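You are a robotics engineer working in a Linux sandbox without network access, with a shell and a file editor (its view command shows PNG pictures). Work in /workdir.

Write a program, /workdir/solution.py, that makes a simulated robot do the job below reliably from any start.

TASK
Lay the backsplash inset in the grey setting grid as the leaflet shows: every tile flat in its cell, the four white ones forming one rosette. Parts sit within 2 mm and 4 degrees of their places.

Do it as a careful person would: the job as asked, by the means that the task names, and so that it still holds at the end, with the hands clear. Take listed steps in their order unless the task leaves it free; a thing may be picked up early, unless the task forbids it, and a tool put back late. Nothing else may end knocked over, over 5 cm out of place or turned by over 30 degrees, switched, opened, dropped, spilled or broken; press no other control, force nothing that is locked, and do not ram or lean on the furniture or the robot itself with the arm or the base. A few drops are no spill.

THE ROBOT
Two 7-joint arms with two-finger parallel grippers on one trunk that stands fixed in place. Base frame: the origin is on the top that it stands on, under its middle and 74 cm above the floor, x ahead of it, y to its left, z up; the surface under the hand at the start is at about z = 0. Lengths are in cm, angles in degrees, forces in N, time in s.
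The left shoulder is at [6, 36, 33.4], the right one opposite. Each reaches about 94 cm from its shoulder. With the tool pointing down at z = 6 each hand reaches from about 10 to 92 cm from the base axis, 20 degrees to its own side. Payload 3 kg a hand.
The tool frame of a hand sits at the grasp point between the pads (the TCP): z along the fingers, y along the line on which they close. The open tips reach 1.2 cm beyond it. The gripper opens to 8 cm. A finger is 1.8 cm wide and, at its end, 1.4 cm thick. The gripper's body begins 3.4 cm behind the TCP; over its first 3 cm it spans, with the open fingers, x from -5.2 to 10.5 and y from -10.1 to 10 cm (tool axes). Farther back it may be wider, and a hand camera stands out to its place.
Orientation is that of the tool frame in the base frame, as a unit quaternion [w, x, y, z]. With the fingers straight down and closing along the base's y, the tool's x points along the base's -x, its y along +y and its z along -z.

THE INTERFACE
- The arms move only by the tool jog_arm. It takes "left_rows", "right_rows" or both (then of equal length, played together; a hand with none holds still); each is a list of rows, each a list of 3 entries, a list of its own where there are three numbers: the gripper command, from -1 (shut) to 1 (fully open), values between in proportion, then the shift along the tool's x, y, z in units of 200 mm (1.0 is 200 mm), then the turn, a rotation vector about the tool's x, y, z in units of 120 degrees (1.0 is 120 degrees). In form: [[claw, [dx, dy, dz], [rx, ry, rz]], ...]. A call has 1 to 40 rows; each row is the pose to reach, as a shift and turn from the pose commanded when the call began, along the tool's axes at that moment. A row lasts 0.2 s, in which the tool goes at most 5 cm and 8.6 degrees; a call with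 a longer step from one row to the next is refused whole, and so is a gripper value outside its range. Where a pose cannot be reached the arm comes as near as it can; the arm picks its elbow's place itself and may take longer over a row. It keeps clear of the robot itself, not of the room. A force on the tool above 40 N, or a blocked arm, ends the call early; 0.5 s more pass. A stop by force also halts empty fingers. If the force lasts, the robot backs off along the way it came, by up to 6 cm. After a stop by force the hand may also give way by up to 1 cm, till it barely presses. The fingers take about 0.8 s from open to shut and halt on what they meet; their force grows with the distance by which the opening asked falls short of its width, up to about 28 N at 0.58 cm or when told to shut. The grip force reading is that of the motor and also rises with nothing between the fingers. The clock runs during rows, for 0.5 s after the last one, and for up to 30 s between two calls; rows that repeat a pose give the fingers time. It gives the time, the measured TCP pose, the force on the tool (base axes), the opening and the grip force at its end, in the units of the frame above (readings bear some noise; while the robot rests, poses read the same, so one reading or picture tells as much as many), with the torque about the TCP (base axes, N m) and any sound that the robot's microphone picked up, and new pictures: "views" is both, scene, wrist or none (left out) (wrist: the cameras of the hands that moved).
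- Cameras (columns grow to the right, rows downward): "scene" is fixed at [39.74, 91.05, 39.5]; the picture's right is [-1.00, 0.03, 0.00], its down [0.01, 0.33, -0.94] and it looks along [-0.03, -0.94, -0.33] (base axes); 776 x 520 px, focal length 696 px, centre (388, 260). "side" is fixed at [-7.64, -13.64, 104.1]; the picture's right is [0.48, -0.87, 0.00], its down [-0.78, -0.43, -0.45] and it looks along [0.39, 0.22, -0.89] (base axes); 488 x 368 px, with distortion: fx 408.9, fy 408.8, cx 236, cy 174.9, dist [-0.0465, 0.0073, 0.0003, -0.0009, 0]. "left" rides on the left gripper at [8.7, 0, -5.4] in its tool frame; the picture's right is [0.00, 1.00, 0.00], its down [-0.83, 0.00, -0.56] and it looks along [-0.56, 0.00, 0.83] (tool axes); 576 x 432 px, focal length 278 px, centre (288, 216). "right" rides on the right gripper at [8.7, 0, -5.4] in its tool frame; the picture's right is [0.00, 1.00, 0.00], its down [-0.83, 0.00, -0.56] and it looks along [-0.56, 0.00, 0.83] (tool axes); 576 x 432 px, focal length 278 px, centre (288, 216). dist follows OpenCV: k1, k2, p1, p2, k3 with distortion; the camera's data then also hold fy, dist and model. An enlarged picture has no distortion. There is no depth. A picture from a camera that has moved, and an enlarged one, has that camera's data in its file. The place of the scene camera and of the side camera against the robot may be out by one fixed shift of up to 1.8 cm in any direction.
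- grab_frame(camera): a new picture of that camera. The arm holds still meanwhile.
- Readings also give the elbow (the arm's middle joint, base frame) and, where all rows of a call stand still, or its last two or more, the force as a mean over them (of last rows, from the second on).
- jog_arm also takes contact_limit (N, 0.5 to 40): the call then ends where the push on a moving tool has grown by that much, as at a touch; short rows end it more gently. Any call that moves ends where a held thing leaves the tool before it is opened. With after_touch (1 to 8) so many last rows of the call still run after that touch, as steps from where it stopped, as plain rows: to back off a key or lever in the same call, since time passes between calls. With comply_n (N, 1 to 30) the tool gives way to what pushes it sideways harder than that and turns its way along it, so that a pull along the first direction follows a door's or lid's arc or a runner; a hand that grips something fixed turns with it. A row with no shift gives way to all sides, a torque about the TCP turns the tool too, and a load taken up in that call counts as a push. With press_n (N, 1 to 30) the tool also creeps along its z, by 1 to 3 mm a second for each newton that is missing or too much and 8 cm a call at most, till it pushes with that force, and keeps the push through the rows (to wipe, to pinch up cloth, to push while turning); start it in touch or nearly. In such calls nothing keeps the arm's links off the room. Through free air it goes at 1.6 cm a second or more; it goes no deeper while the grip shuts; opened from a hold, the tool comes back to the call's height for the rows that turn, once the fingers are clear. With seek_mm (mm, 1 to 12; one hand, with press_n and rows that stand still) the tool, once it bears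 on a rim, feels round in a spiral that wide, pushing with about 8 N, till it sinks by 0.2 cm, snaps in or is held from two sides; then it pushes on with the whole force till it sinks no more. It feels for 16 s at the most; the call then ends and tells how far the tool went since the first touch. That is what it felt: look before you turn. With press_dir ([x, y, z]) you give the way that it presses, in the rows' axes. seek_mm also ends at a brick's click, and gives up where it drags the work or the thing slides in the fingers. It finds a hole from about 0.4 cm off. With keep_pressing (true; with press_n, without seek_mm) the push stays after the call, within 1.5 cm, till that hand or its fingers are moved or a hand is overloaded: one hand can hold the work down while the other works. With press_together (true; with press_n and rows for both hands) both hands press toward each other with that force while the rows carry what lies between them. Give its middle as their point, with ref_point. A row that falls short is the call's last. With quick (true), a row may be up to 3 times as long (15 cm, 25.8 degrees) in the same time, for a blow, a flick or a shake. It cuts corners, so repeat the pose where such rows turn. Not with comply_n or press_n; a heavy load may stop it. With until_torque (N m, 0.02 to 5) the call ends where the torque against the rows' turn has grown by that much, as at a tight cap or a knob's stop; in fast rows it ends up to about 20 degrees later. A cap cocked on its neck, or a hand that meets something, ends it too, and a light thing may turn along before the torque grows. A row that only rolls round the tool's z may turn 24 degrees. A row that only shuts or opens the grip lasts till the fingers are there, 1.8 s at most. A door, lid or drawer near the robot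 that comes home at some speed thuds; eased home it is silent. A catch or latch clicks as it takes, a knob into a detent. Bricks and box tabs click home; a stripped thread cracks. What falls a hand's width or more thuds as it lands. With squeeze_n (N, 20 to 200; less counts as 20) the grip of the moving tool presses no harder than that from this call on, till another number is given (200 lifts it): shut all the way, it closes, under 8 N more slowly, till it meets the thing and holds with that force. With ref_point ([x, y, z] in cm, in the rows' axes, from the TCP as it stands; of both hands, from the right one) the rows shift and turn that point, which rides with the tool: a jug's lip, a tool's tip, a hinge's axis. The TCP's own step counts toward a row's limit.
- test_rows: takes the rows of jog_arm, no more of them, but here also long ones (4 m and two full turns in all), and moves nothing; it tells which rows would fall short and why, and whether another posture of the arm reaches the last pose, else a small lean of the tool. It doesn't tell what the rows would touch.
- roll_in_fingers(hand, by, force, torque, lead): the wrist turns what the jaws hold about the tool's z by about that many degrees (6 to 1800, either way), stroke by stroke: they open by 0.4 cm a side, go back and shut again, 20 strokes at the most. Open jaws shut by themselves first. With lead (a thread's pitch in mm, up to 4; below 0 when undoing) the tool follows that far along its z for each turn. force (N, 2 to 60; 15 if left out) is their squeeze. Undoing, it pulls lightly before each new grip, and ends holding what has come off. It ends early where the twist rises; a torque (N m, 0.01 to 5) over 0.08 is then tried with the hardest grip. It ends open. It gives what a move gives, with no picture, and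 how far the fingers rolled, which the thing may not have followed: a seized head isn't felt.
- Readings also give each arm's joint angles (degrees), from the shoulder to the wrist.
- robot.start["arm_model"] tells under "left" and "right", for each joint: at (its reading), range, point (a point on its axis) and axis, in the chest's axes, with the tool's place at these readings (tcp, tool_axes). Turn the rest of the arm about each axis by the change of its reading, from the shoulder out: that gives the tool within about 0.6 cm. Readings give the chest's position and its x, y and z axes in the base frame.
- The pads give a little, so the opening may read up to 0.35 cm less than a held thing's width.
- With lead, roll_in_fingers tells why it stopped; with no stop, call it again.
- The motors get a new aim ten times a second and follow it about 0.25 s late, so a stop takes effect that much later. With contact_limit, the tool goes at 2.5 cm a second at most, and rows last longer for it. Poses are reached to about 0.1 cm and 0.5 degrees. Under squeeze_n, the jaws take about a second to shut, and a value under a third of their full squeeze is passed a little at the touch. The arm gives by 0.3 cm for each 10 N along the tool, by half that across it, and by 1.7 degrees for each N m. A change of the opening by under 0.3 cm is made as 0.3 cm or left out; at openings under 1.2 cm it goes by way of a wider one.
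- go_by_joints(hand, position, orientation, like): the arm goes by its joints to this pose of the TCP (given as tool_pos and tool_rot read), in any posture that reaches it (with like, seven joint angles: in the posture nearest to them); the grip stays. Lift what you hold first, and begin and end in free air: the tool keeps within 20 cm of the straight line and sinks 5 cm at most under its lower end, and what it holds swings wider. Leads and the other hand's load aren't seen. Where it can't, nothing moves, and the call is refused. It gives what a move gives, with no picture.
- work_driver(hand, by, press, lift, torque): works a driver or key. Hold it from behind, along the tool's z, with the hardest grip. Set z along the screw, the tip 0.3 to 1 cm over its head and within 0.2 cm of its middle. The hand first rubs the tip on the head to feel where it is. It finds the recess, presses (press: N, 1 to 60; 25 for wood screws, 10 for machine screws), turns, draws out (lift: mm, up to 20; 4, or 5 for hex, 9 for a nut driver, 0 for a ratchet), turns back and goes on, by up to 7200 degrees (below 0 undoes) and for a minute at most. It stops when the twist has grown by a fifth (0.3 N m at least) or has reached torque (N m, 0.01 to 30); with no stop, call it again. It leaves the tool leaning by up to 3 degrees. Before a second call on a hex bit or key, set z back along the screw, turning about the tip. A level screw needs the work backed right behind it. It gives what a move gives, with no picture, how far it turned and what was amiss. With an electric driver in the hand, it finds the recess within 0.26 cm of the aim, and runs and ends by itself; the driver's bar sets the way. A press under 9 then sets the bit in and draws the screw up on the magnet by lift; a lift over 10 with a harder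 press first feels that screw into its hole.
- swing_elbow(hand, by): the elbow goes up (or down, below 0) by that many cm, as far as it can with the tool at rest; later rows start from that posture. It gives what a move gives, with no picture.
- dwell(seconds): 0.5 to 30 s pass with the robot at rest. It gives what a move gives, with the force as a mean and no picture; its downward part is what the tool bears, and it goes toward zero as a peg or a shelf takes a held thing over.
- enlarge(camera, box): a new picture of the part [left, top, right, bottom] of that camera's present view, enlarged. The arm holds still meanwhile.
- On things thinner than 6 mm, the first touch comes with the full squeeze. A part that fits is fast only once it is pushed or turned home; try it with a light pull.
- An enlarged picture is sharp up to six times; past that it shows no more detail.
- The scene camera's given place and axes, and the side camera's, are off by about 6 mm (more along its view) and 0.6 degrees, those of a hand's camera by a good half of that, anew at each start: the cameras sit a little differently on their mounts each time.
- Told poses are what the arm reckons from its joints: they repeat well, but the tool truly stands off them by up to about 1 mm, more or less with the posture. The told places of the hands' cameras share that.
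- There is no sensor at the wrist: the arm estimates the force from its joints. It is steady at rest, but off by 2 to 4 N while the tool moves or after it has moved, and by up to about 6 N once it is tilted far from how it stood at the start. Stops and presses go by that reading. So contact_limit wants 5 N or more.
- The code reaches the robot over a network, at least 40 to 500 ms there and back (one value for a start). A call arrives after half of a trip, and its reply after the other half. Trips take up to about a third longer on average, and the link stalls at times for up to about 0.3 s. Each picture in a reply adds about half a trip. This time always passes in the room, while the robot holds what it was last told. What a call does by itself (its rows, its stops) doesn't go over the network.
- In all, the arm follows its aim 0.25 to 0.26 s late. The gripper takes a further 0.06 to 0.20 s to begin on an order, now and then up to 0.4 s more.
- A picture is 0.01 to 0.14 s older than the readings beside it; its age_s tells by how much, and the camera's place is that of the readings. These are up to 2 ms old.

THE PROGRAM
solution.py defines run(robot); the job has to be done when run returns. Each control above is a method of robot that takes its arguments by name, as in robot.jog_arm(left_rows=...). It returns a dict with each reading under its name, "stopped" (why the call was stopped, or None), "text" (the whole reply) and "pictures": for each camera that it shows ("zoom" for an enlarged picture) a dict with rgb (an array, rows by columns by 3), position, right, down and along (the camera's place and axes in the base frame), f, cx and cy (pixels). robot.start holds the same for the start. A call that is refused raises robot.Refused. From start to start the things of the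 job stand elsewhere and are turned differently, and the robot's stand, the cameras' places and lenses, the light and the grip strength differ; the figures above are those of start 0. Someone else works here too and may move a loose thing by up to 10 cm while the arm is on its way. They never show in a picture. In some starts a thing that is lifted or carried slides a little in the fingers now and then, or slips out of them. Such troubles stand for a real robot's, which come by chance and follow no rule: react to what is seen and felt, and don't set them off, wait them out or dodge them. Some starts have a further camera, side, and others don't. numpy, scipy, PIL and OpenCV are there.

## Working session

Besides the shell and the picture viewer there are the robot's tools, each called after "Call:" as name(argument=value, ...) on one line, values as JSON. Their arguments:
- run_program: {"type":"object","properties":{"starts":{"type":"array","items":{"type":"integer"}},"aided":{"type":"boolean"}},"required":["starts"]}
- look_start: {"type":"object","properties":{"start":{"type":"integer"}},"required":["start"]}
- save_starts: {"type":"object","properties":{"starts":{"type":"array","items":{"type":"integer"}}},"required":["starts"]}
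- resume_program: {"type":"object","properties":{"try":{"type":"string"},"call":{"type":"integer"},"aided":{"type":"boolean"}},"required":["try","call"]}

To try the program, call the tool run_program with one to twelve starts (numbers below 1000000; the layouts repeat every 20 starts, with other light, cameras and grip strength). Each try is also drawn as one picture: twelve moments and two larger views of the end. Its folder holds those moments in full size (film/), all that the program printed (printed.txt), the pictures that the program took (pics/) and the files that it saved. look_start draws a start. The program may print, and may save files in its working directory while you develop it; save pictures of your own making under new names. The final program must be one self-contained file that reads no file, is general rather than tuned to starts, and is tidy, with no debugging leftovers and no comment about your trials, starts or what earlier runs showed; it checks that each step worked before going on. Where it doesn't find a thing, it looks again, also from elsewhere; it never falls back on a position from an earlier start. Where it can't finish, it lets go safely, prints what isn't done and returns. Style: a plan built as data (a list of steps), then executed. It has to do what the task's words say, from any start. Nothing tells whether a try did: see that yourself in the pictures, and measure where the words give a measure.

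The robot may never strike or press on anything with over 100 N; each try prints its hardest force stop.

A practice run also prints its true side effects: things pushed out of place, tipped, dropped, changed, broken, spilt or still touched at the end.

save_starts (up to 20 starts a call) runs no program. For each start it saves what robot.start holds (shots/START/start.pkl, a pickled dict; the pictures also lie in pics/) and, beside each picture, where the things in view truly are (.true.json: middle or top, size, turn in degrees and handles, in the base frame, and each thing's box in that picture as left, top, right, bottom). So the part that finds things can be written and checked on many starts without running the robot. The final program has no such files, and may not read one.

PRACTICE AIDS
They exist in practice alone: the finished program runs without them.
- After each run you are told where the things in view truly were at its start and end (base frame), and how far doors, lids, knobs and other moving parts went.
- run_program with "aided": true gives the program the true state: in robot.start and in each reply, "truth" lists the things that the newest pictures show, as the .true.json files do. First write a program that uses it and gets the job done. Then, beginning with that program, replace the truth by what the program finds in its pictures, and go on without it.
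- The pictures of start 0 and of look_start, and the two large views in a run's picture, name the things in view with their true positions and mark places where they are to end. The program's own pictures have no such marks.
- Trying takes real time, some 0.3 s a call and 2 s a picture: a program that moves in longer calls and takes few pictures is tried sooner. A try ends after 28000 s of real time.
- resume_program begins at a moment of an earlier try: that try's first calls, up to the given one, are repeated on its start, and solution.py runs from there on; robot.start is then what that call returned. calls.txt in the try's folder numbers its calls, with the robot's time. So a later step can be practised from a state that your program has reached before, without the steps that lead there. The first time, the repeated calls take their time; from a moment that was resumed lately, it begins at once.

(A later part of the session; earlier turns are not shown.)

```bash
cd /workdir && cat src/a_base.py src/e_arm.py
```

```text
"""Lay the backsplash inset: rosette, blue and yellow border, red corners, green trims.

Lengths are in cm, angles in degrees.  Poses are 4 x 4 matrices in the base frame; a part's
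frame lies in the middle of its underside with x along its length.
"""
import itertools
from contextlib import suppress
from dataclasses import dataclass, replace
from functools import lru_cache

import cv2
import numpy as np
from scipy import ndimage
from scipy.optimize import linprog
from scipy.spatial.transform import Rotation

# The kit.
SIZE = {"rosette": (4.8, 4.8, 1.0), "blue": (4.8, 2.4, 1.0), "yellow": (4.8, 2.4, 1.0),
        "red": (2.4, 2.4, 1.0), "trim": (17.2, 1.4, 1.6)}
PERIOD = {"rosette": 360, "blue": 180, "yellow": 180, "red": 90, "trim": 180}
CELL = {"rosette": (2.575, 2.575, 0), "blue": (6.525, -2.575, 90), "yellow": (6.525, 2.575, 90),
        "red": (6.525, 6.525, 0), "trim": (8.775, 0.875, 90)}
FOOT, EDGE_RADIUS = 0.35, 0.12
RIBS = (5.15, 7.9, 9.65)
LEAFLET_WIDTH, LEAFLET_SLOPE = 42.1, 60.0
FRAME_HALF, FRAME_Z, FLOOR_Z, RIB_Z = 11.7, 1.2, 1.5, 1.95

# The robot.
SIDE = {"left": 1, "right": -1}
OTHER = {"left": "right", "right": "left"}
BASE = {"left": np.array([6.0, 36.0]), "right": np.array([6.0, -36.0])}
SHOULDER_Z, BASE_FOOT, POST_RADIUS = 33.4, np.array([8.9, 9.7]), 5.0
BASE_KEEP_OFF, POST_KEEP_OFF = 10.7, 8.0
# Joint angles at work (the elbow out to the side) and when parked (the shoulder turned out of the way).
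WORKING, PARKED = (-55, 42, 110, 141, -44, 66, 86), (14, -39, -28, 128, -17, 87, -8)
TABLE_EDGE = 41.9
NEXT_JOB = ((0, -37.6, 3.8), (0, -43.5, 7.5), (48, -43.5, 30))
SEATED = 0.13
TIP, LET_GO, CARRY_Z, HUB = 1.22, 0.7, 3.8, np.array([27.0, 0.0])
CAMERA_AT = np.array([8.7, 0.0, -5.35])
CAMERA_AXES = np.array([[0.0, -0.827, -0.5622], [1.0, 0.0, 0.0], [0.0, -0.5622, 0.827]])


class Trouble(Exception):
    """Something did not work as planned."""


# ---------------------------------------------------------------- geometry

def pose(position=(0, 0, 0), rotation=None):
    result = np.eye(4)
    result[:3, 3] = position
    if rotation is not None:
        result[:3, :3] = rotation
    return result


def turn(axis, angle):
    return Rotation.from_euler(axis, angle, degrees=True).as_matrix()


def flat_pose(x, y, z, yaw):
    return pose((x, y, z), turn("z", yaw))


def nudge(vector):
    """The pose of a shift and a rotation vector."""
    return pose(vector[:3], Rotation.from_rotvec(vector[3:6], degrees=True).as_matrix())


def shifted(frame, shift):
    return pose(frame[:3, 3] + shift, frame[:3, :3])


def raised(frame, z):
    return shifted(frame, (0, 0, z - frame[2, 3]))


def inverse(frame):
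    return np.linalg.inv(frame)


def apply(frame, points):
    return np.asarray(points, float) @ frame[:3, :3].T + frame[:3, 3]


def wrap(angle, period=360):
    return (angle + period / 2) % period - period / 2


def heading(vector):
    return np.degrees(np.arctan2(vector[1], vector[0]))


def direction(angle):
    return np.array([np.cos(np.radians(angle)), np.sin(np.radians(angle)), 0.0])


def yaw_of(frame):
    return heading(frame[:2, 0])


def tilt_of(frame):
    return np.degrees(np.arccos(np.clip(frame[2, 2], -1, 1)))


def apart(a, b):
    """Level distance between two poses."""
    return np.linalg.norm(a[:2, 3] - b[:2, 3])


def angle_between(a, b):
    return np.degrees(Rotation.from_matrix(a[:3, :3].T @ b[:3, :3]).magnitude())


def tool_axes(yaw=0.0, tilt=0.0):
    """Fingers down; at yaw 0 the camera is on the robot's side, and tilt raises it."""
    return turn("z", yaw) @ turn("y", tilt) @ np.diag([-1.0, 1.0, -1.0])


def tool_yaw(frame):
    return wrap(heading(frame[:2, 1]) - 90)


def box_points(low, high, step=None):
    """The corners of a box, or a lattice through it."""
    counts = [2 if step is None else int(np.ceil((b - a) / step)) + 1 for a, b in zip(low, high)]
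    axes = [np.linspace(a, b, n) for a, b, n in zip(low, high, counts)]
    return np.stack(np.meshgrid(*axes, indexing="ij"), -1).reshape(-1, 3)


def block_points(size, step=None):
    """Points of a block that stands on the origin."""
    length, width, height = size
    return box_points((-length / 2, -width / 2, 0), (length / 2, width / 2, height), step)


def finger_boxes(opening):
    """Pads and shanks of both fingers in the tool frame."""
    half = opening / 2
    boxes = []
    for side in (1, -1):
        boxes.append(((-0.92, side * half, -0.65), (0.92, side * (half + 1.45), TIP)))
        boxes.append(((-1.1, side * (half + 0.7), -3.4), (1.1, side * (half + 2.7), -0.6)))
    return [(np.minimum(a, b), np.maximum(a, b)) for a, b in boxes]


# ---------------------------------------------------------------- pictures

class View:
    """A picture of a hand's camera, with the camera's pose corrected by its mount."""

    def __init__(self, picture, tcp, opening, mount):
        self.rgb = picture["rgb"].astype(np.float32)
        self.f = picture["f"]
        self.centre = np.array([picture["cx"], picture["cy"]])
        axes = Rotation.from_matrix(np.stack([picture["right"], picture["down"], picture["along"]], 1))
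        self.tool = pose(tcp, (axes * Rotation.from_matrix(CAMERA_AXES).inv()).as_matrix())
        self.told = pose(apply(self.tool, CAMERA_AT), axes.as_matrix())
        self.opening = opening
        self.remount(mount)

    def remount(self, mount):
        self.frame = self.told @ nudge(mount)
        self.eye = self.frame[:3, 3]
        self.clear = np.zeros(self.rgb.shape[:2], np.uint8)
        self.clear[3:-3, 3:-3] = 1
        for low, high in finger_boxes(self.opening) + [((-2.3, -10, -6), (2.3, 10, -3.4))]:
            self.cover(apply(self.tool, box_points(np.subtract(low, 0.08), np.add(high, 0.08))))

    def cover(self, points):
        """Mark what lies behind the hull of these points as hidden."""
        depth = (points - self.eye) @ self.frame[:3, 2]
        if depth.min() > 0.2:
            hull = cv2.convexHull(np.round(self.project(points)).astype(np.int32))
            cv2.fillConvexPoly(self.clear, hull, 0)

    def project(self, points, frame=None):
        frame = self.frame if frame is None else frame
        local = (np.asarray(points) - frame[:3, 3]) @ frame[:3, :3]
        return self.centre + self.f * local[..., :2] / np.maximum(local[..., 2:], 0.05)

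    def sample(self, pixels, image=None):
        image = self.rgb if image is None else image
        grid = np.clip(pixels - 0.5, -9, 9999).astype(np.float32)
        grid = grid.reshape(len(grid), -1, 2)
        values = cv2.remap(image, grid[..., 0], grid[..., 1], cv2.INTER_LINEAR)
        return values.reshape(pixels.shape[:-1] + image.shape[2:])

    def shows(self, pixels):
        return self.sample(pixels, self.clear.astype(np.float32)) > 0.99

    def scale(self, point):
        """Pixels a cm at this point."""
        return self.f / np.linalg.norm(point - self.eye)


class Chart:
    """A level patch of the table as a raster: rows run along x and columns along y."""

    def __init__(self, centre, half, step):
        self.step = step
        self.origin = np.asarray(centre[:2], float) - half
        count = np.round(2 * np.broadcast_to(half, 2) / step).astype(int) + 1
        cells = np.stack(np.meshgrid(*map(np.arange, count), indexing="ij"), -1)
        self.xy = self.origin + cells * step

    def render(self, view, z):
        pixels = view.project(np.dstack([self.xy, np.full(self.xy.shape[:2], z)]))
        return view.sample(pixels), view.shows(pixels)

    def hidden(self, view, z, bodies):
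        """Where these bodies, each given by its corners, show in the render of the level z."""
        mask = np.zeros(self.xy.shape[:2], np.uint8)
        for rays in (corners - view.eye for corners in bodies):
            cells = ((view.eye + rays * (z - view.eye[2]) / rays[:, 2:])[:, :2] - self.origin) / self.step
            cv2.fillConvexPoly(mask, cv2.convexHull(np.round(cells[:, ::-1]).astype(np.int32)), 1)
        return mask

    def stamp(self, length, width, yaw, reach, middle=(0, 0)):
        """A turned rectangle with soft edges, in a raster that spans reach each way."""
        span = np.arange(-round(reach / self.step), round(reach / self.step) + 1) * self.step
        local = np.stack(np.meshgrid(span, span, indexing="ij"), -1) @ turn("z", yaw)[:2, :2]
        inside = np.min(np.array([length, width]) / 2 - np.abs(local - middle), -1)
        return np.clip(inside / self.step + 0.5, 0, 1).astype(np.float32)


def peak(response, at):
    """Place (between the samples) and height of the peak at this sample of each row."""
    at = np.clip(at, 1, response.shape[1] - 2)
    rows = np.arange(len(at))
    before, top, after = response[rows, at - 1], response[rows, at], response[rows, at + 1]
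    offset = 0.5 * (before - after) / np.minimum(before - 2 * top + after, -1e-9)
    return at + np.clip(offset, -0.5, 0.5), np.where(top >= np.maximum(before, after), top, 0)


def robust_fit(misses, x, expected, spread, scale, rounds=5):
    """Least squares in which misses beyond scale count little and x keeps near what is expected."""
    x, hold = np.array(x, float), 1 / np.square(spread)
    for _ in range(rounds):
        miss = misses(x)
        slope = np.stack([misses(x + step) - miss for step in np.eye(len(x)) * 1e-3], 1) / 1e-3
        weighted = slope.T / (1 + (miss / scale) ** 2) / (4 * scale) ** 2
        x -= np.linalg.solve(weighted @ slope + np.diag(hold), weighted @ miss + hold * (x - expected))
    return x


def along_lines(lines, step, least=1):
    """Points along line segments, with their directions."""
    points, ways = [], []
    for start, end in lines:
        way = np.subtract(end, start)
        count = max(int(np.linalg.norm(way) / step), least)
        points.append(start + np.outer((np.arange(count) + 0.5) / count, way))
        ways.append(np.tile(way / np.linalg.norm(way), (count, 1)))
    return np.concatenate(points), np.concatenate(ways)


def cross_profiles(view, points, ways, offsets):
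    """The picture's colours across model lines, at these offsets in pixels."""
    pixels = view.project(points)
    tangent = view.project(points + 0.02 * ways) - pixels
    tangent /= np.linalg.norm(tangent, axis=1, keepdims=True) + 1e-9
    normal = np.stack([-tangent[:, 1], tangent[:, 0]], 1)
    across = pixels[:, None] + normal[:, None] * offsets[None, :, None]
    colours = view.sample(across[:, :, None] + tangent[:, None, None] * np.arange(-2, 3)[:, None])
    return pixels, normal, colours.mean(2)


# ---------------------------------------------------------------- one arm

def wrist_twist(hand, tool):
    """How far this pose turns the wrist from the middle of its range."""
    middle = heading(tool[:2, 3] - BASE[hand]) - 45 * SIDE[hand]
    return wrap(tool_yaw(tool) - middle)


def between(hand, start, end, step):
    """Poses on the straight way from start to end, turning the way round that the wrist allows."""
    swing = wrap(heading(end[:2, 3] - BASE[hand]) - heading(start[:2, 3] - BASE[hand]))
    spin = wrist_twist(hand, end) - wrist_twist(hand, start) + swing
    if abs(wrap(spin)) < 20:
        spin = wrap(spin)
    lean = Rotation.from_matrix(start[:3, :3].T @ turn("z", -spin) @ end[:3, :3]).as_rotvec()
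    shift = end[:3, 3] - start[:3, 3]
    angle = abs(spin) + np.degrees(np.linalg.norm(lean))
    count = int(np.ceil(max(np.linalg.norm(shift) / step - 1e-6, angle / min(2.5 * step + 1, 8), 1)))
    return [pose(start[:3, 3] + shift * k, turn("z", spin * k) @ start[:3, :3] @ Rotation.from_rotvec(lean * k).as_matrix())
            for k in np.arange(1, count + 1) / count]


class Arm:
    """One arm with its gripper and camera."""

    def __init__(self, robot, hand):
        self.robot, self.hand = robot, hand
        self.reading = robot.start
        self.aim = self.tool
        self.grip = 8.0
        self.mount = np.zeros(6)
        self.grid = None

    def read(self, name):
        return self.reading[f"{self.hand}_{name}"]

    @property
    def tool(self):
        return pose(self.read("tool_pos"), Rotation.from_quat(np.roll(self.read("tool_rot"), -1)).as_matrix())

    @property
    def cramped(self):
        """Whether the shoulder has swung over, which brings the elbow in toward the other arm."""
        return self.read("joint angles")[1] < 0

    def path(self, goals, step=4.0):
        goals = [self.aim] + list(goals)
        return [p for start, end in zip(goals, goals[1:]) for p in between(self.hand, start, end, step)]

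    def rows(self, poses):
        rows, last = [], np.zeros(3)
        for move in [inverse(self.aim) @ p for p in poses]:
            short = Rotation.from_matrix(move[:3, :3]).as_rotvec(degrees=True)
            long = short * (1 - 360 / max(np.linalg.norm(short), 1e-9))
            last = long if np.linalg.norm(last) > 90 and long @ last > 0 else short
            rows.append([self.grip / 4 - 1, (move[:3, 3] / 20).tolist(), (last / 120).tolist()])
        return {f"{self.hand}_rows": rows}

    def reaches(self, goals):
        """Whether the arm can follow the straight ways through these poses."""
        poses = self.path(goals)
        keep = np.unique(np.round(np.linspace(len(poses) - 1, 0, 40)).astype(int))
        try:
            return "fall short" not in self.robot.test_rows(**self.rows([poses[i] for i in keep]))["text"]
        except self.robot.Refused:
            return False

    def play(self, poses, **options):
        """Send the poses as rows.  Returns why the arm stopped early, if it did."""
        for first in range(0, len(poses), 40):
            chunk = poses[first:first + 40]
            self.reading = self.robot.jog_arm(**self.rows(chunk), **options)
            if self.reading["stopped"]:
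                self.aim = pose(self.tool[:3, 3], min([self.aim] + chunk, key=lambda p: np.linalg.norm(
                    p[:3, 3] - self.tool[:3, 3]) + 0.1 * angle_between(p, self.tool))[:3, :3])
                return self.reading["stopped"]
            self.aim = chunk[-1]
        return None

    def move(self, *goals, step=4.0):
        """Go through free air, and make sure that the tool has arrived."""
        for _ in range(2):
            stopped = self.play(self.path(goals, step))
            if stopped:
                raise Trouble(f"the {self.hand} arm stopped: {stopped}")
            if np.linalg.norm(self.tool[:3, 3] - self.aim[:3, 3]) < 0.22 and angle_between(self.tool, self.aim) < 0.8:
                return
            self.aim, goals = self.tool, goals[-1:]
        raise Trouble(f"the {self.hand} arm fell short of its aim")

    def assume(self, goal, posture):
        """Go to a pose high over the table, if possible in the posture nearest to these joint angles."""
        orientation = np.roll(Rotation.from_matrix(goal[:3, :3]).as_quat(), 1)
        with suppress(self.robot.Refused):
            self.reading = self.robot.go_by_joints(hand=self.hand, position=goal[:3, 3].tolist(),
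                                                   orientation=orientation.tolist(), like=list(posture))
            self.aim = self.tool if self.reading["stopped"] else goal
        self.move(goal)

    def feel(self, goal, limit=7, step=0.3):
        """Creep toward the goal.  Returns whether the tool met something on the way."""
        start, way = self.aim[:3, 3], goal[:3, 3] - self.aim[:3, 3]
        stopped = self.play(self.path([goal], step), contact_limit=limit)
        if stopped and "line" in stopped:
            self.aim[:3, 3] = start + way * ((self.aim[:3, 3] - start) @ way) / max(way @ way, 1e-6)
        return bool(stopped)

    def settle(self, goal, step=0.2):
        """Creep on to the goal, making up for what the arm missed its last aim by."""
        miss = self.tool[:3, 3] - self.aim[:3, 3]
        twist = wrap(tool_yaw(self.tool) - tool_yaw(self.aim))
        return self.feel(pose(goal[:3, 3] - miss, turn("z", -twist) @ goal[:3, :3]), step=step)

    def drag(self, goals, force=6):
        """Slide level through the goals while pressing down lightly, and lift off."""
        way = self.path([raised(goal, self.aim[2, 3]) for goal in goals for _ in range(2)], 0.12)
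        self.play([self.aim] * 2 + way + way[-1:], press_n=force)
        self.aim = raised(self.aim, self.tool[2, 3])
        self.play(self.path([shifted(self.aim, (0, 0, 1.5))], 1))
        self.aim = raised(self.aim, self.tool[2, 3])

    def set_grip(self, opening):
        self.grip = opening
        self.play([self.aim] * 3)

    def look(self):
        self.play([self.aim], views="wrist")
        return View(self.reading["pictures"][self.hand], self.tool[:3, 3], self.read("opening"), self.mount)
```

```bash
cd /workdir && cat src/f_table.py; cat hooks.py; cat drop.py; cat tmp/state.py | cut -c1-300 | head -30; cat lg.sh; ls runs | tail -5
```

```text
# ---------------------------------------------------------------- what stands on the table

# Heights near which a part may come to lie: on the table, on its way up the frame, on laid tiles.
LEVELS = (0, 1.2, 2.4)


@lru_cache(maxsize=None)
def finger_points(opening):
    return np.concatenate([box_points(low, high, 0.5) for low, high in finger_boxes(opening)])


BODY_POINTS = np.concatenate([box_points(low, high, 1.7) for low, high in (
    ((-2.2, -10.1, -6), (2.2, 10.1, -3.4)), ((-3.1, -10, -10.4), (3.1, 10, -6)),
    ((-5.3, -1.7, -8.5), (-2.7, 1.7, -5)), ((7.5, -2.2, -7), (9.4, 2.2, -3.4)),
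    ((9.4, -2.2, -8), (10.6, 2.2, -4.9)), ((-4.5, -4.5, -22), (4.5, 4.5, -18)))])


def box_gap(points, frame, low, high):
    local = (points - frame[:3, 3]) @ frame[:3, :3]
    return np.linalg.norm(np.maximum(np.maximum(low - local, local - high), 0), axis=1).min(initial=99)


def part_gap(points, part):
    length, width, height = part.size
    return box_gap(points, part.frame, np.array([-length / 2, -width / 2, 0]), np.array([length / 2, width / 2, height]))


def covers(frame, size, points):
    """Which points lie over or under a rectangle of this size."""
    local = (points[:, :2] - frame[:2, 3]) @ turn("z", yaw_of(frame))[:2, :2]
    return np.all(2 * np.abs(local) < size, 1)


def arm_span(hand, tool):
    """The distance from the shoulder to the wrist."""
    flange = tool[:3, 3] - 21 * tool[:3, 2] - np.r_[BASE[hand], SHOULDER_Z]
    outward = flange - tool[:3, 2] * (flange @ tool[:3, 2])
    return np.linalg.norm(flange - 8.8 * outward / np.linalg.norm(outward))


def within_reach(hand, tool, slack=0.0):
    return 23.5 - slack < arm_span(hand, tool) < 70 + slack and abs(wrist_twist(hand, tool)) < 152 + 3 * slack


def strain(hand, tool):
    """A cost for poses near the end of the arm's reach or of the wrist's range."""
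    return 0.4 * max(abs(arm_span(hand, tool) - 48) - 18, 0) + (abs(wrist_twist(hand, tool)) / 125) ** 4


class Table:
    """The grid, the leaflet and the parts as last seen, and how much room they leave."""

    def __init__(self):
        self.grid = self.leaflet = None
        self.parts = []

    def loose(self, kind=None):
        return [part for part in self.parts if not part.laid and kind in (None, part.kind)]

    def missing(self, kind):
        return 4 - sum(part.kind == kind for part in self.parts)

    @property
    def strays(self):
        """The parts that have gone astray, the uppermost first."""
        return sorted((part for part in self.parts if part.astray), key=lambda part: -part.frame[2, 3])

    @property
    def complete(self):
        return not any(map(self.missing, SIZE))

    def filled(self, cell):
        return any(part.laid and apart(part.frame, cell) < 1 for part in self.parts)

    def update(self, views, centre, half, strays=False):
        """Find the loose parts in this patch of the table anew, and if asked also those that have gone astray."""
        def in_sight(points):
            return np.all(np.abs(points[:, :2] - centre) < half) and np.any(
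                [view.shows(view.project(points)) for view in views], 0).all()

        def still_there(part):
            frame, share = fit_part(part, views, FLAT)
            if share > 0.5 and apart(frame, part.frame) < 0.4:
                part.frame = frame
                return True
            return False

        def accept(least):
            for merit, part in sorted(sightings, key=lambda sighting: -sighting[0]):
                if merit > least and self.missing(part.kind) and self.has_room(part) and (
                        not part.astray or in_sight(part.points(1.5))):
                    self.parts.append(part)

        self.parts = [part for part in self.parts if part.laid or not in_sight(part.points(1.5))
                      or not part.astray and still_there(part)]
        sightings = [sighting for kind in SIZE if self.missing(kind)
                     for sighting in self.face_up(kind, views, centre, half, LEVELS if strays else LEVELS[:1])]
        if strays:
            accept(1.4)
            sightings += [sighting for kind in SIZE if self.missing(kind) and kind != "trim"
                          for sighting in self.toppled(kind, views, centre, half)]
        accept(1.0 if strays else 0.7)

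    def face_up(self, kind, views, centre, half, levels):
        """What the pictures show that may be a part of this kind lying face up: merit and part."""
        known, sure = [part for part in self.parts if part.kind == kind], []
        for level in levels:
            for score, rough in spot_parts(Part(kind, pose((0, 0, level))), views, centre, half, known):
                if any(apart(rough.frame, frame) < 1.2 for frame in sure):
                    continue
                if level == 0:
                    frame, share = fit_part(rough, views, FLAT)
                    if share > 0.3:
                        yield score + share + 0.15, Part(kind, frame)
                    if share > 0.8:
                        sure.append(frame)
                        continue
                for guess in (rough.frame, self.resting(rough)) if len(levels) > 1 and score > 0.53 else ():
                    frame, share = fit_part(rough.at(guess), views, ASKEW, (0.8, 0.5, 0.25, 0.12))
                    part = Part(kind, frame)
                    if share > 0.45 and part.astray:
                        afloat = self.low_gap(part.points(0.5)) > 0.5
                        yield score + share - 0.4 * afloat, part

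    def toppled(self, kind, views, centre, half):
        """What the pictures show that may be a tile of this kind on its edge or face down: merit and part."""
        for rolled, level in itertools.product((90, 180), (0, FLOOR_Z, RIB_Z)):
            model = Part(kind, pose((0, 0, level)), rolled=rolled)
            for score, rough in spot_parts(model, views, centre, half, self.parts):
                if (level > 0) == (self.heights(rough.frame[None, :3, 3])[0] > 0):
                    frame, share = fit_part(rough, views, ASKEW if level else FLAT, (0.3, 0.2, 0.12))
                    yield score + share - 0.25, rough.at(frame)

    def has_room(self, new):
        """Whether a part can really be where it seems to be."""
        length, width, height = new.size
        core = apply(new.frame, block_points((length - 0.6, width - 0.6, 0), 0.5) + (0, 0, 0.7 * height))
        twins = [part for part in self.parts if part.kind == new.kind
                 and covers(part.frame, np.add(part.size[:2], 0.6), core).mean() > 0.85
                 and abs(wrap(yaw_of(part.frame) - yaw_of(new.frame), PERIOD[new.kind])) < 12]
        return not twins and self.gap(core) > 0 and self.borders(core) > -4

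    def heights(self, points):
        """How high the things under these points reach."""
        tops = [FRAME_Z * covers(self.grid, 2 * FRAME_HALF, points), RIB_Z * covers(self.grid, 2 * RIBS[2], points)]
        tops += [(part.frame[2, 3] + part.size[2]) * covers(part.frame, part.size[:2], points) for part in self.parts]
        return np.max(tops, 0)

    def resting(self, part):
        """The pose in which a part would come to rest if it were let down where it is."""
        foot = block_points((*part.size[:2], 0), 0.4)
        ground = self.heights(apply(part.frame, foot))
        along, across, z = linprog((0, 0, 1), -(foot + (0, 0, 1)), -ground, bounds=[(-0.5, 0.5)] * 2 + [(0, None)]).x
        return raised(part.frame, z) @ nudge((0, 0, 0, *np.degrees(np.arctan([across, -along])), 0))

    def borders(self, points):
        """How far these points lie inside the part of the table that belongs to this job."""
        return min(TABLE_EDGE - 1 - points[:, 1].max(), points[:, 1].min() - NEXT_JOB[0][1], points[:, 0].min() - 4)

    def scenery_gap(self, points):
        """Room to the leaflet and to the next job's things, less a margin."""
        x, y, z = points.T
        ahead, aside, _ = apply(inverse(self.leaflet), points).T
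        slope = np.radians(LEAFLET_SLOPE)
        leaflet = np.max([z * np.cos(slope) - ahead * np.sin(slope), np.abs(aside) - LEAFLET_WIDTH / 2, z - 28], 0)
        next_job = [np.max([y - right, near - x, z - top], 0).min() for near, right, top in NEXT_JOB]
        return min(leaflet.min() - 0.4, *next_job)

    def low_gap(self, points, ignore=()):
        """Room to the grid and to the parts."""
        points = points[points[:, 2] < 6]
        if not len(points):
            return 3.0
        gaps = [box_gap(points, self.grid, np.array([-half, -half, 0]), np.array([half, half, top]))
                for half, top in ((FRAME_HALF, FRAME_Z), (RIBS[2] + 0.2, RIB_Z))]
        middle = points[:, :2].mean(0)
        spread = np.linalg.norm(points[:, :2] - middle, axis=1).max() + 3
        gaps += [part_gap(points, part) for part in self.parts if part not in ignore
                 and np.linalg.norm(part.frame[:2, 3] - middle) < spread + part.size[0]]
        return min(*gaps, 3.0)

    def gap(self, points, ignore=()):
        """Room round a part at these points."""
        feet = [(np.linalg.norm((points[:, :2] - base) / BASE_FOOT, axis=1).min() - 1) * BASE_FOOT[0]
                for base in BASE.values()]
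        post = np.linalg.norm(points[:, :2], axis=1).min() - POST_RADIUS
        return min(*feet, post, self.scenery_gap(points), self.low_gap(points, ignore))

    def hand_gap(self, tool, opening, ignore=()):
        """Room round the hand, which has to keep further off the robot's own feet."""
        body, fingers = apply(tool, BODY_POINTS), apply(tool, finger_points(round(opening, 1)))
        points = np.concatenate([body, fingers])
        feet = [np.linalg.norm(points[:, :2] - base, axis=1).min() - BASE_KEEP_OFF for base in BASE.values()]
        room = min(*feet, np.linalg.norm(points[:, :2], axis=1).min() - POST_KEEP_OFF, self.scenery_gap(points))
        if room < 0 or points[:, 2].min() < 0.1:
            return min(room, points[:, 2].min() - 0.1)
        return min(room + 0.2, self.low_gap(fingers, ignore), self.low_gap(body, ignore) - 0.3)


# ---- development hooks
import pickle, inspect, time
np.set_printoptions(precision=3, suppress=True, linewidth=200)
_N = [0]; _JOB = [None]; _LOG = open('log.txt', 'w')
def log(*a): print(*a, file=_LOG, flush=True)
_init = Job.__init__
def _jinit(self, robot): _init(self, robot); _JOB[0] = self
Job.__init__ = _jinit
def _save(arm, v, label):
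    j = _JOB[0]; _N[0] += 1
    pic = dict(rgb=v.rgb.astype(np.uint8), f=v.f, cx=v.centre[0], cy=v.centre[1], position=v.told[:3, 3], right=v.told[:3, 0], down=v.told[:3, 1],
               along=v.told[:3, 2], opening=v.opening, tcp=v.tool[:3, 3], mount=arm.mount, grid=arm.grid, hand=arm.hand, step=_STEP[0], point=_PT[0], t=arm.reading['t'], arms={h: (a.mount, a.grid) for h, a in j.arms.items()},
               truth=arm.reading.get('truth'), held=j.held and (j.held.part.kind, j.held.hold, j.held.part.frame),
               parts=[(p.kind, p.frame, p.laid, p.rolled) for p in j.table.parts], leaflet=j.table.leaflet)
    pickle.dump(pic, open(f'v{_N[0]:03d}_{label}.pkl', 'wb')); log(f'  pic {_N[0]} {label}')
_look = Arm.look
def _alook(self):
    v = _look(self); st = inspect.stack()
    _save(self, v, next(s.function for s in st[1:] if s.function not in ('close_views', 'w', '<listcomp>', '<genexpr>'))); return v
Arm.look = _alook
_play = Arm.play
def _aplay(self, poses, **o):
    r = _play(self, poses, **o)
    if r or o.get('contact_limit') or o.get('press_n') or 'sound' in self.reading['text'] or 'thud' in self.reading['text']:
        log(f"  play t={self.reading['t']} {inspect.stack()[2].function} goal {poses[-1][:3,3]} at {self.tool[:3,3]} F {self.read('ft_force')} op {self.read('opening')} q {np.round(self.read('joint angles')).astype(int).tolist()} stop: {r}")
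    for l in self.reading['text'].split('\n'):
        if l and not l.startswith(('stops so far','t:','left_','right_','chest','pic','stopped')) and 'camera' not in l and 'joints allow' not in l: log('    text', l[:200])
    return r
Arm.play = _aplay
_reaches = Arm.reaches
def _areaches(self, goals):
    r = _reaches(self, goals)
    if not r:
        poses = self.path(goals); keep = np.unique(np.round(np.linspace(len(poses) - 1, 0, 40)).astype(int))
        try: t = self.robot.test_rows(**self.rows([poses[i] for i in keep]))['text']
        except self.robot.Refused as e: t = str(e)
        log('  unreachable', self.hand, [(g[:3, 3].round().tolist(), round(wrist_twist(self.hand, g)), round(arm_span(self.hand, g))) for g in goals], len(keep), t[:300].replace('\n', ' | '))
    return r
Arm.reaches = _areaches
_fit = fit_part
def fit_part(part, views, *a, **k):
    kind, frame = part.kind, part.frame
    f, s = _fit(part, views, *a, **k); d = inverse(frame) @ f
    who = inspect.stack()[1].function
    if who == 'fit_held': who = inspect.stack()[2].function
    if who not in ('face_up', 'toppled', 'still_there'): log(f'  fit {who} {kind} at {f[:3,3]} d {d[:3,3]} rot {Rotation.from_matrix(d[:3,:3]).as_rotvec(degrees=True)} share {s:.2f}')
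    return f, s
_STEP = [None]; _PT = [None]
def _trace(name):
    f = getattr(Job, name)
    def w(self, *a, **k):
        if name == 'lay': _STEP[0] = a
        t = max(arm.reading['t'] for arm in self.arms.values())
        def show(x):
            if isinstance(x, Grasp): return f'{x.hand} {x.part.kind} {x.part.frame[:3,3]} yaw {tool_yaw(x.tool):.0f} hold {x.hold[:3,3]} tilt {180-tilt_of(x.hold):.0f} w {x.width} op {x.opening:.1f}'
            if isinstance(x, Part): return f'{x.kind} {x.frame[:3,3]}'
            if isinstance(x, Push): return f'{x.hand} rake {bool(x.rake)} {x.start[:3,3]} -> {x.finish[:3,3]} result {x.result[:2,3]}'
            if isinstance(x, np.ndarray) and x.shape == (4, 4): return f'{x[:3,3]} yaw {yaw_of(x):.1f} tilt {tilt_of(x):.1f}'
            return str(x)[:60].replace('\n', ' ')
        log(f'{t:.0f}s {name}', *map(show, a))
        if name == 'search': _PT[0] = a[0]
        try:
            r = f(self, *a, **k)
            if name in ('touch', 'sound'): log(f'  {name} gives {r:.2f}')
            return r
        except Trouble as e: log(f'  TROUBLE in {name}: {e}'); raise
        finally:
            if name in ('take_stock', 'search'): log('  parts', [(p.kind[:3], p.frame[:3, 3].round(1).tolist()) for p in self.table.loose()]); log('  astray', [(p.kind[:3], p.frame[:3, 3].round(1).tolist(), round(yaw_of(p.frame)), round(tilt_of(p.frame)), p.rolled) for p in self.table.parts if p.astray], 'missing', {k: self.table.missing(k) for k in SIZE if self.table.missing(k)})
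    setattr(Job, name, w)
for _n in ('lay', 'pick', 'put', 'shift', 'slide', 'stroke', 'recover', 'take_stock', 'look_round', 'get_bearings', 'rescue', 'inspect', 'set_aside', 'search', 'touch', 'turn_over', 'stand_up', 'sound'):
    if hasattr(Job, _n): _trace(_n)

_assume = Arm.assume
def _aassume(self, goal, posture):
    q = np.round(self.read('joint angles')).astype(int).tolist(); t = self.reading['t']
    _assume(self, goal, posture)
    log(f"  assume {self.hand} {q} -> {np.round(self.read('joint angles')).astype(int).tolist()} t={self.reading['t']}")
Arm.assume = _aassume
_move = Arm.move
def _amove(self, *goals, **k):
    try: _move(self, *goals, **k)
    except Trouble as e:
        log(f"  MISS {self.hand} goal {goals[-1][:3,3]} by {(self.tool-goals[-1])[:3,3]} {angle_between(self.tool, goals[-1]):.1f} deg F {self.read('ft_force')} op {self.read('opening')} q {np.round(self.read('joint angles')).astype(int).tolist()}"); raise
Arm.move = _amove

# ---- practice only: let each part go once on its way, to exercise the recovery
_RNG = np.random.default_rng(int(time.time())); _DROPPED = set()
_travel = Job.travel
def _dtravel(self, goal, opening=None):
    st = [s.function for s in inspect.stack()[1:4]]
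    if not (self.held and 'carry_in' in st and _STEP[0] not in _DROPPED): return _travel(self, goal, opening)
    _DROPPED.add(_STEP[0]); arm = self.arm
    way = self.way_to(goal, self.held.width)
    if not way: return _travel(self, goal, opening)
    poses = arm.path(way, 3)
    near = [i for i, p in enumerate(poses) if np.abs(apply(inverse(self.table.grid), p[:3, 3])[:2]).max() < 15]
    at = int(_RNG.choice(near))
    poses = (poses + [poses[-1]] * 3)[:at + 3]
    if len(poses) > 30: arm.play(poses[:-20]); at -= len(poses) - 20; poses = poses[-20:]
    rows = arm.rows(poses); R = rows[arm.hand + '_rows']
    for r in R[at:]: r[0] = min((self.held.width + 1.2) / 4 - 1, 1)
    arm.reading = arm.robot.jog_arm(**rows); arm.aim = poses[-1]
    log('  DROPPED at', poses[at][:3, 3]); arm.play([shifted(arm.aim, (0, 0, 1.5))] * 5)
    raise Trouble('dropped on purpose')
Job.travel = _dtravel

def _restore(robot):
    robot.start = robot.dwell(seconds=0.5); job = Job(robot)
    job.arms['left'].mount, job.arms['left'].grid = np.array([-0.105221, -0.110884, -0.426175, 0.241694, 0.230887, -0.27163]), np.array([[1.0, 0.000319, 0.0, 34.220168], [-0.000319, 1.0, -0.0, 3.763988], [-0.0, 0.0, 1.0, 0.0], [0.0, 0.0, 0.0, 1.0]])
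    job.arms['right'].mount, job.arms['right'].grid = np.array([-0.193826, -0.044232, 0.710115, 0.32503, 0.227974, 0.151223]), np.array([[1.0, -0.000417, 0.0, 34.19205], [0.000417, 1.0, 0.0, 3.845205], [0.0, 0.0, 1.0, 0.0], [0.0, 0.0, 0.0, 1.0]])
    job.arm = job.arms['right']; job.table.grid = job.arm.grid; job.table.leaflet = np.array([[1.0, 0.0, 0.0, 51.5], [0.0, 1.0, 0.0, 2.2], [0.0, 0.0, 1.0, 0.0], [0.0, 0.0, 0.0, 1.0]])
    job.table.parts.append(Part('yellow', np.array([[0.988676, -0.150066, -3e-06, 17.082616], [0.150066, 0.988676, -1e-06, -19.530126], [3e-06, 1e-06, 1.0, 0.001803], [0.0, 0.0, 0.0, 1.0]]), False, 0))
    job.table.parts.append(Part('rosette', np.array([[-1.0, 0.000417, 0.0, 31.618124], [-0.000417, -1.0, -0.0, 1.269131], [-0.0, 0.0, 1.0, 1.5], [0.0, 0.0, 0.0, 1.0]]), True, 0))
    job.table.parts.append(Part('rosette', np.array([[1.0, -0.000417, 0.0, 36.765975], [0.000417, 1.0, 0.0, 6.421278], [0.0, 0.0, 1.0, 1.5], [0.0, 0.0, 0.0, 1.0]]), True, 0))
    job.table.parts.append(Part('yellow', np.array([[0.997147, -0.075484, -1e-06, 28.610207], [0.075484, 0.997147, -8e-06, -28.431746], [1e-06, 8e-06, 1.0, -0.008394], [0.0, 0.0, 0.0, 1.0]]), False, 0))
    job.table.parts.append(Part('blue', np.array([[0.994866, -0.101197, -0.0, 35.143438], [0.101197, 0.994866, -3e-06, -34.351219], [1e-06, 2e-06, 1.0, 0.000379], [0.0, 0.0, 0.0, 1.0]]), False, 0))
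    job.table.parts.append(Part('rosette', np.array([[-0.000417, -1.0, 0.0, 31.615976], [1.0, -0.000417, 0.0, 6.419131], [0.0, 0.0, 1.0, 1.5], [0.0, 0.0, 0.0, 1.0]]), True, 0))
    job.table.parts.append(Part('red', np.array([[0.128299, -0.991736, 0.0, 19.82335], [0.991736, 0.128299, 0.0, 37.291112], [-0.0, -0.0, 1.0, 0.001094], [0.0, 0.0, 0.0, 1.0]]), False, 0))
    job.table.parts.append(Part('trim', np.array([[0.004032, -0.999992, 1e-06, 48.565531], [0.999992, 0.004032, -2e-06, 25.246217], [2e-06, 1e-06, 1.0, -0.005244], [0.0, 0.0, 0.0, 1.0]]), False, 0))
    job.table.parts.append(Part('blue', np.array([[-0.91713, -0.398587, -1e-06, 9.902297], [0.398587, -0.91713, 0.0, -16.840665], [-1e-06, -0.0, 1.0, -3.9e-05], [0.0, 0.0, 0.0, 1.0]]), False, 0))
    job.table.parts.append(Part('red', np.array([[0.999119, -0.041976, -1e-06, 28.105403], [0.041976, 0.999119, 1e-06, 36.60477], [1e-06, -1e-06, 1.0, 0.001297], [0.0, 0.0, 0.0, 1.0]]), False, 0))
    job.table.parts.append(Part('trim', np.array([[-0.114893, -0.993378, 1e-06, 43.609168], [0.993378, -0.114893, -3e-06, 26.491832], [3e-06, 0.0, 1.0, 0.000393], [0.0, 0.0, 0.0, 1.0]]), False, 0))
    job.table.parts.append(Part('yellow', np.array([[-0.931196, -0.364518, -0.0, 17.973466], [0.364518, -0.931196, -1e-06, -29.876028], [-0.0, -1e-06, 1.0, -7.4e-05], [0.0, 0.0, 0.0, 1.0]]), False, 0))
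    job.table.parts.append(Part('red', np.array([[0.944952, -0.327208, 0.0, 36.139103], [0.327208, 0.944952, 0.0, 38.312112], [-0.0, -0.0, 1.0, -0.000315], [0.0, 0.0, 0.0, 1.0]]), False, 0))
    job.table.parts.append(Part('blue', np.array([[0.853414, -0.521233, -3e-06, 19.670022], [0.521233, 0.853414, 2e-06, -11.02082], [2e-06, -4e-06, 1.0, -0.004119], [0.0, 0.0, 0.0, 1.0]]), False, 0))
    job.table.parts.append(Part('yellow', np.array([[0.962508, 0.271252, -6e-06, 27.057267], [-0.271252, 0.962508, 3e-06, -13.351159], [7e-06, -1e-06, 1.0, -0.00266], [0.0, 0.0, 0.0, 1.0]]), False, 0))
    job.table.parts.append(Part('rosette', np.array([[-0.95823, 0.286, 0.0, 17.600481], [-0.286, -0.95823, -1e-06, 30.509637], [0.0, -1e-06, 1.0, 0.002212], [0.0, 0.0, 0.0, 1.0]]), False, 0))
    job.table.parts.append(Part('red', np.array([[0.283683, -0.958918, 0.0, 31.806111], [0.958918, 0.283683, -0.0, 20.325059], [0.0, 0.0, 1.0, 0.000426], [0.0, 0.0, 0.0, 1.0]]), False, 0))
    job.table.parts.append(Part('blue', np.array([[-0.970338, -0.241751, -2e-06, 30.629034], [0.241751, -0.970338, 1e-06, -17.385791], [-2e-06, 1e-06, 1.0, -0.002335], [0.0, 0.0, 0.0, 1.0]]), False, 0))
    job.table.parts.append(Part('trim', np.array([[0.207233, -0.978292, -0.0, 45.289006], [0.978292, 0.207233, -2e-06, -23.183332], [2e-06, 0.0, 1.0, -0.000568], [0.0, 0.0, 0.0, 1.0]]), False, 0))
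    job.table.parts.append(Part('trim', np.array([[-0.999099, -0.042431, 0.0, 37.015904], [0.042431, -0.999099, -0.0, -11.871817], [0.0, -0.0, 1.0, 0.000825], [0.0, 0.0, 0.0, 1.0]]), False, 0))
    return job
#!/bin/bash
# compact log
grep -v -e '^  pic' -e 'joints allow' -e 'head pan' -e unreachable -e '  parts' -e 'play.*stop: None' runs/$1/log.txt | sed -E 's/ +/ /g; s/\[ /[/g; s/([0-9]\.[0-9][0-9])[0-9]/\1/g; s/ rot \[-?0\. -?0\./ rot [/; s/; the commanded.*//' | cut -c1-${2:-170}
026_start26
027_start26
028_start26
029_start26
030_start26
```

```bash
cd /workdir && cat runs/030_start26/log.txt | cut -c1-330 | head -60; cat runs/030_start26/printed.txt | head; tail -5 runs/030_start26/calls.txt | cut -c1-200
```

```text
685s pick right trim [ 37.016 -11.872   0.001] yaw -2 hold [0.   0.   1.62] tilt 0 w 1.4 op 2.7
  pic 1 aim_at
  fit aim_at trim at [ 36.999 -11.971   0.001] d [ 0.013  0.099 -0.   ] rot [-0.    -0.     0.753] share 0.50
  play t=692.0 settle goal [ 37.028 -12.001   1.661] at [ 37.03 -12.     1.67] F [1.3, 2.3, -0.6] op 2.73 q [116, 52, -61, 146, 87, 44, -17] stop: None
695s stand_up right trim [ 36.999 -11.971   0.001] yaw -2 hold [0.   0.   1.62] tilt 0 w 1.4 op 2.7
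698s put [ 39.  -18.    0.1] yaw -135.0 tilt 0.0
  play t=700.1 put goal [ 39.   -18.     2.82] at [ 38.95 -18.     2.83] F [0.8, 1.9, -1.5] op 1.52 q [109, 47, -63, 150, 85, 40, -72] stop: None
  play t=701.5 settle goal [ 39.05 -18.     2.26] at [ 38.98 -17.98   2.3 ] F [-1.7, 1.0, -0.6] op 1.52 q [108, 47, -61, 149, 86, 40, -73] stop: None
  play t=702.9 settle goal [ 39.07 -18.02   1.68] at [ 39.09 -18.05   1.7 ] F [-0.3, 4.4, -0.7] op 1.52 q [107, 49, -60, 148, 88, 41, -74] stop: None
  TROUBLE in pick: a trim lay on its side
706s recover
709s look_round [ 39.05 -17.98   3.72]
709s search [ 39.05 -17.98   3.72]
  pic 2 search
  pic 3 search
  parts [('yel', [17.1, -19.5, 0.0]), ('yel', [28.6, -28.4, -0.0]), ('blu', [35.1, -34.4, 0.0]), ('red', [19.8, 37.3, 0.0]), ('tri', [48.6, 25.2, -0.0]), ('blu', [9.9, -16.8, -0.0]), ('red', [28.1, 36.6, 0.0]), ('tri', [43.6, 26.5, 0.0]), ('yel', [18.0, -29.9, -0.0]), ('red', [36.1, 38.3, -0.0]), ('blu', [19.7, -11.0, -0.0]), ('
  astray [] missing {}
717s pick right trim [ 39.183 -18.056   0.003] yaw 45 hold [0.   0.   1.62] tilt 0 w 1.4 op 2.7
  pic 4 aim_at
  fit aim_at trim at [ 39.156 -18.09    0.003] d [-0.043 -0.005  0.   ] rot [0.    0.    0.028] share 0.50
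  play t=728.3 settle goal [ 39.142 -18.119   1.637] at [ 39.17 -18.09   1.68] F [0.0, 2.4, -0.1] op 2.67 q [98, 39, -53, 149, 82, 31, -73] stop: None
731s stand_up right trim [ 39.156 -18.09    0.003] yaw 45 hold [0.   0.   1.62] tilt 0 w 1.4 op 2.7
  TROUBLE in stand_up: there is no free place to set the part down
  TROUBLE in pick: there is no free place to set the part down
731s recover
737s set_aside
739s put [ 39.156 -18.09    0.1  ] yaw 45.0 tilt 0.0
  play t=741.3 put goal [ 39.156 -18.09    2.82 ] at [ 39.16 -18.07   2.88] F [1.0, 1.1, -1.9] op 1.52 q [100, 37, -56, 150, 78, 31, -71] stop: None
  play t=742.9 settle goal [ 39.152 -18.109   2.21 ] at [ 39.17 -18.08   2.25] F [0.9, 1.3, -4.4] op 1.52 q [98, 38, -54, 149, 80, 30, -72] stop: None
  play t=744.3 settle goal [ 39.138 -18.119   1.68 ] at [ 39.15 -18.16   1.67] F [-1.1, 1.2, -2.7] op 1.52 q [97, 39, -53, 149, 81, 30, -73] stop: None
747s look_round [ 39.13 -18.08   3.62]
747s search [ 39.13 -18.08   3.62]
  pic 5 search
  pic 6 search
  parts [('yel', [17.1, -19.5, 0.0]), ('yel', [28.6, -28.4, -0.0]), ('blu', [35.1, -34.4, 0.0]), ('red', [19.8, 37.3, 0.0]), ('tri', [48.6, 25.2, -0.0]), ('blu', [9.9, -16.8, -0.0]), ('red', [28.1, 36.6, 0.0]), ('tri', [43.6, 26.5, 0.0]), ('yel', [18.0, -29.9, -0.0]), ('red', [36.1, 38.3, -0.0]), ('blu', [19.7, -11.0, -0.0]), ('
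  astray [] missing {}
755s pick right trim [ 39.224 -18.104   0.004] yaw 45 hold [0.   0.   1.62] tilt 0 w 1.4 op 2.7
  pic 7 aim_at
  fit aim_at trim at [ 39.25  -18.155   0.005] d [-0.017 -0.055  0.   ] rot [0.    0.    0.104] share 0.50
  play t=765.7 settle goal [ 39.269 -18.169   1.699] at [ 39.24 -18.17   1.74] F [1.0, 2.0, -0.6] op 2.76 q [83, 30, -40, 150, 72, 20, -68] stop: None
768s stand_up right trim [ 39.25  -18.155   0.005] yaw 45 hold [0.   0.   1.62] tilt 0 w 1.4 op 2.7
  TROUBLE in stand_up: there is no free place to set the part down
  TROUBLE in pick: there is no free place to set the part down
768s set_aside
775s put [ 39.25  -18.155   0.1  ] yaw 44.6 tilt 0.0
  play t=777.0 put goal [ 39.25  -18.155   2.82 ] at [ 39.28 -18.14   2.83] F [0.9, 1.0, -1.9] op 1.52 q [85, 28, -43, 151, 68, 20, -65] stop: None
  play t=778.4 settle goal [ 39.219 -18.169   2.26 ] at [ 39.21 -18.17   2.29] F [-0.3, 1.8, -2.4] op 1.52 q [84, 29, -41, 150, 70, 20, -67] stop: None
  play t=779.8 settle goal [ 39.259 -18.154   1.69 ] at [ 39.23 -18.11   1.74] F [-0.1, 2.7, -1.5] op 1.52 q [83, 30, -40, 150, 72, 20, -68] stop: None
782s recover
786s look_round [ 39.21 -18.12   3.68]
786s search [ 39.21 -18.12   3.68]
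  pic 8 search
  pic 9 search
  parts [('yel', [17.1, -19.5, 0.0]), ('yel', [28.6, -28.4, -0.0]), ('blu', [35.1, -34.4, 0.0]), ('red', [19.8, 37.3, 0.0]), ('tri', [48.6, 25.2, -0.0]), ('blu', [9.9, -16.8, -0.0]), ('red', [28.1, 36.6, 0.0]), ('tri', [43.6, 26.5, 0.0]), ('yel', [18.0, -29.9, -0.0]), ('red', [36.1, 38.3, -0.0]), ('blu', [19.7, -11.0, -0.0]), ('
  astray [] missing {}
794s pick right trim [ 39.369 -18.179   0.004] yaw 45 hold [0.   0.   1.62] tilt 0 w 1.4 op 2.7
  pic 10 aim_at
  fit aim_at trim at [ 39.309 -18.236   0.004] d [-0.082  0.001  0.   ] rot [ 0.     0.    -0.053] share 0.50
  play t=804.7 settle goal [ 39.378 -18.272   1.669] at [ 39.33 -18.28   1.74] F [-0.3, 2.1, -1.4] op 2.67 q [76, 27, -34, 150, 67, 16, -66] stop: None
807s stand_up right trim [ 39.309 -18.236   0.004] yaw 44 hold [0.   0.   1.62] tilt 0 w 1.4 op 2.7
a trim lay on its side
after [([39.1, -18.0, 0.7], 45.0, 90)]
again there is no free place to set the part down
knocked [([39.1, -18.1, 2.7], 45.0, 90)]
there is no free place to set the part down
after [([39.2, -18.2, 0.7], 45.0, 90)]
again there is no free place to set the part down
knocked [([39.3, -18.3, 2.8], 44.0, 90)]
there is no free place to set the part down
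after [([39.3, -18.4, 0.7], 45.0, 90)]
919 1168.5 s jog_arm
920 1169.4 s jog_arm
921 1171.3 s test_rows
922 1175.7 s jog_arm
923 1176.7 s jog_arm
```

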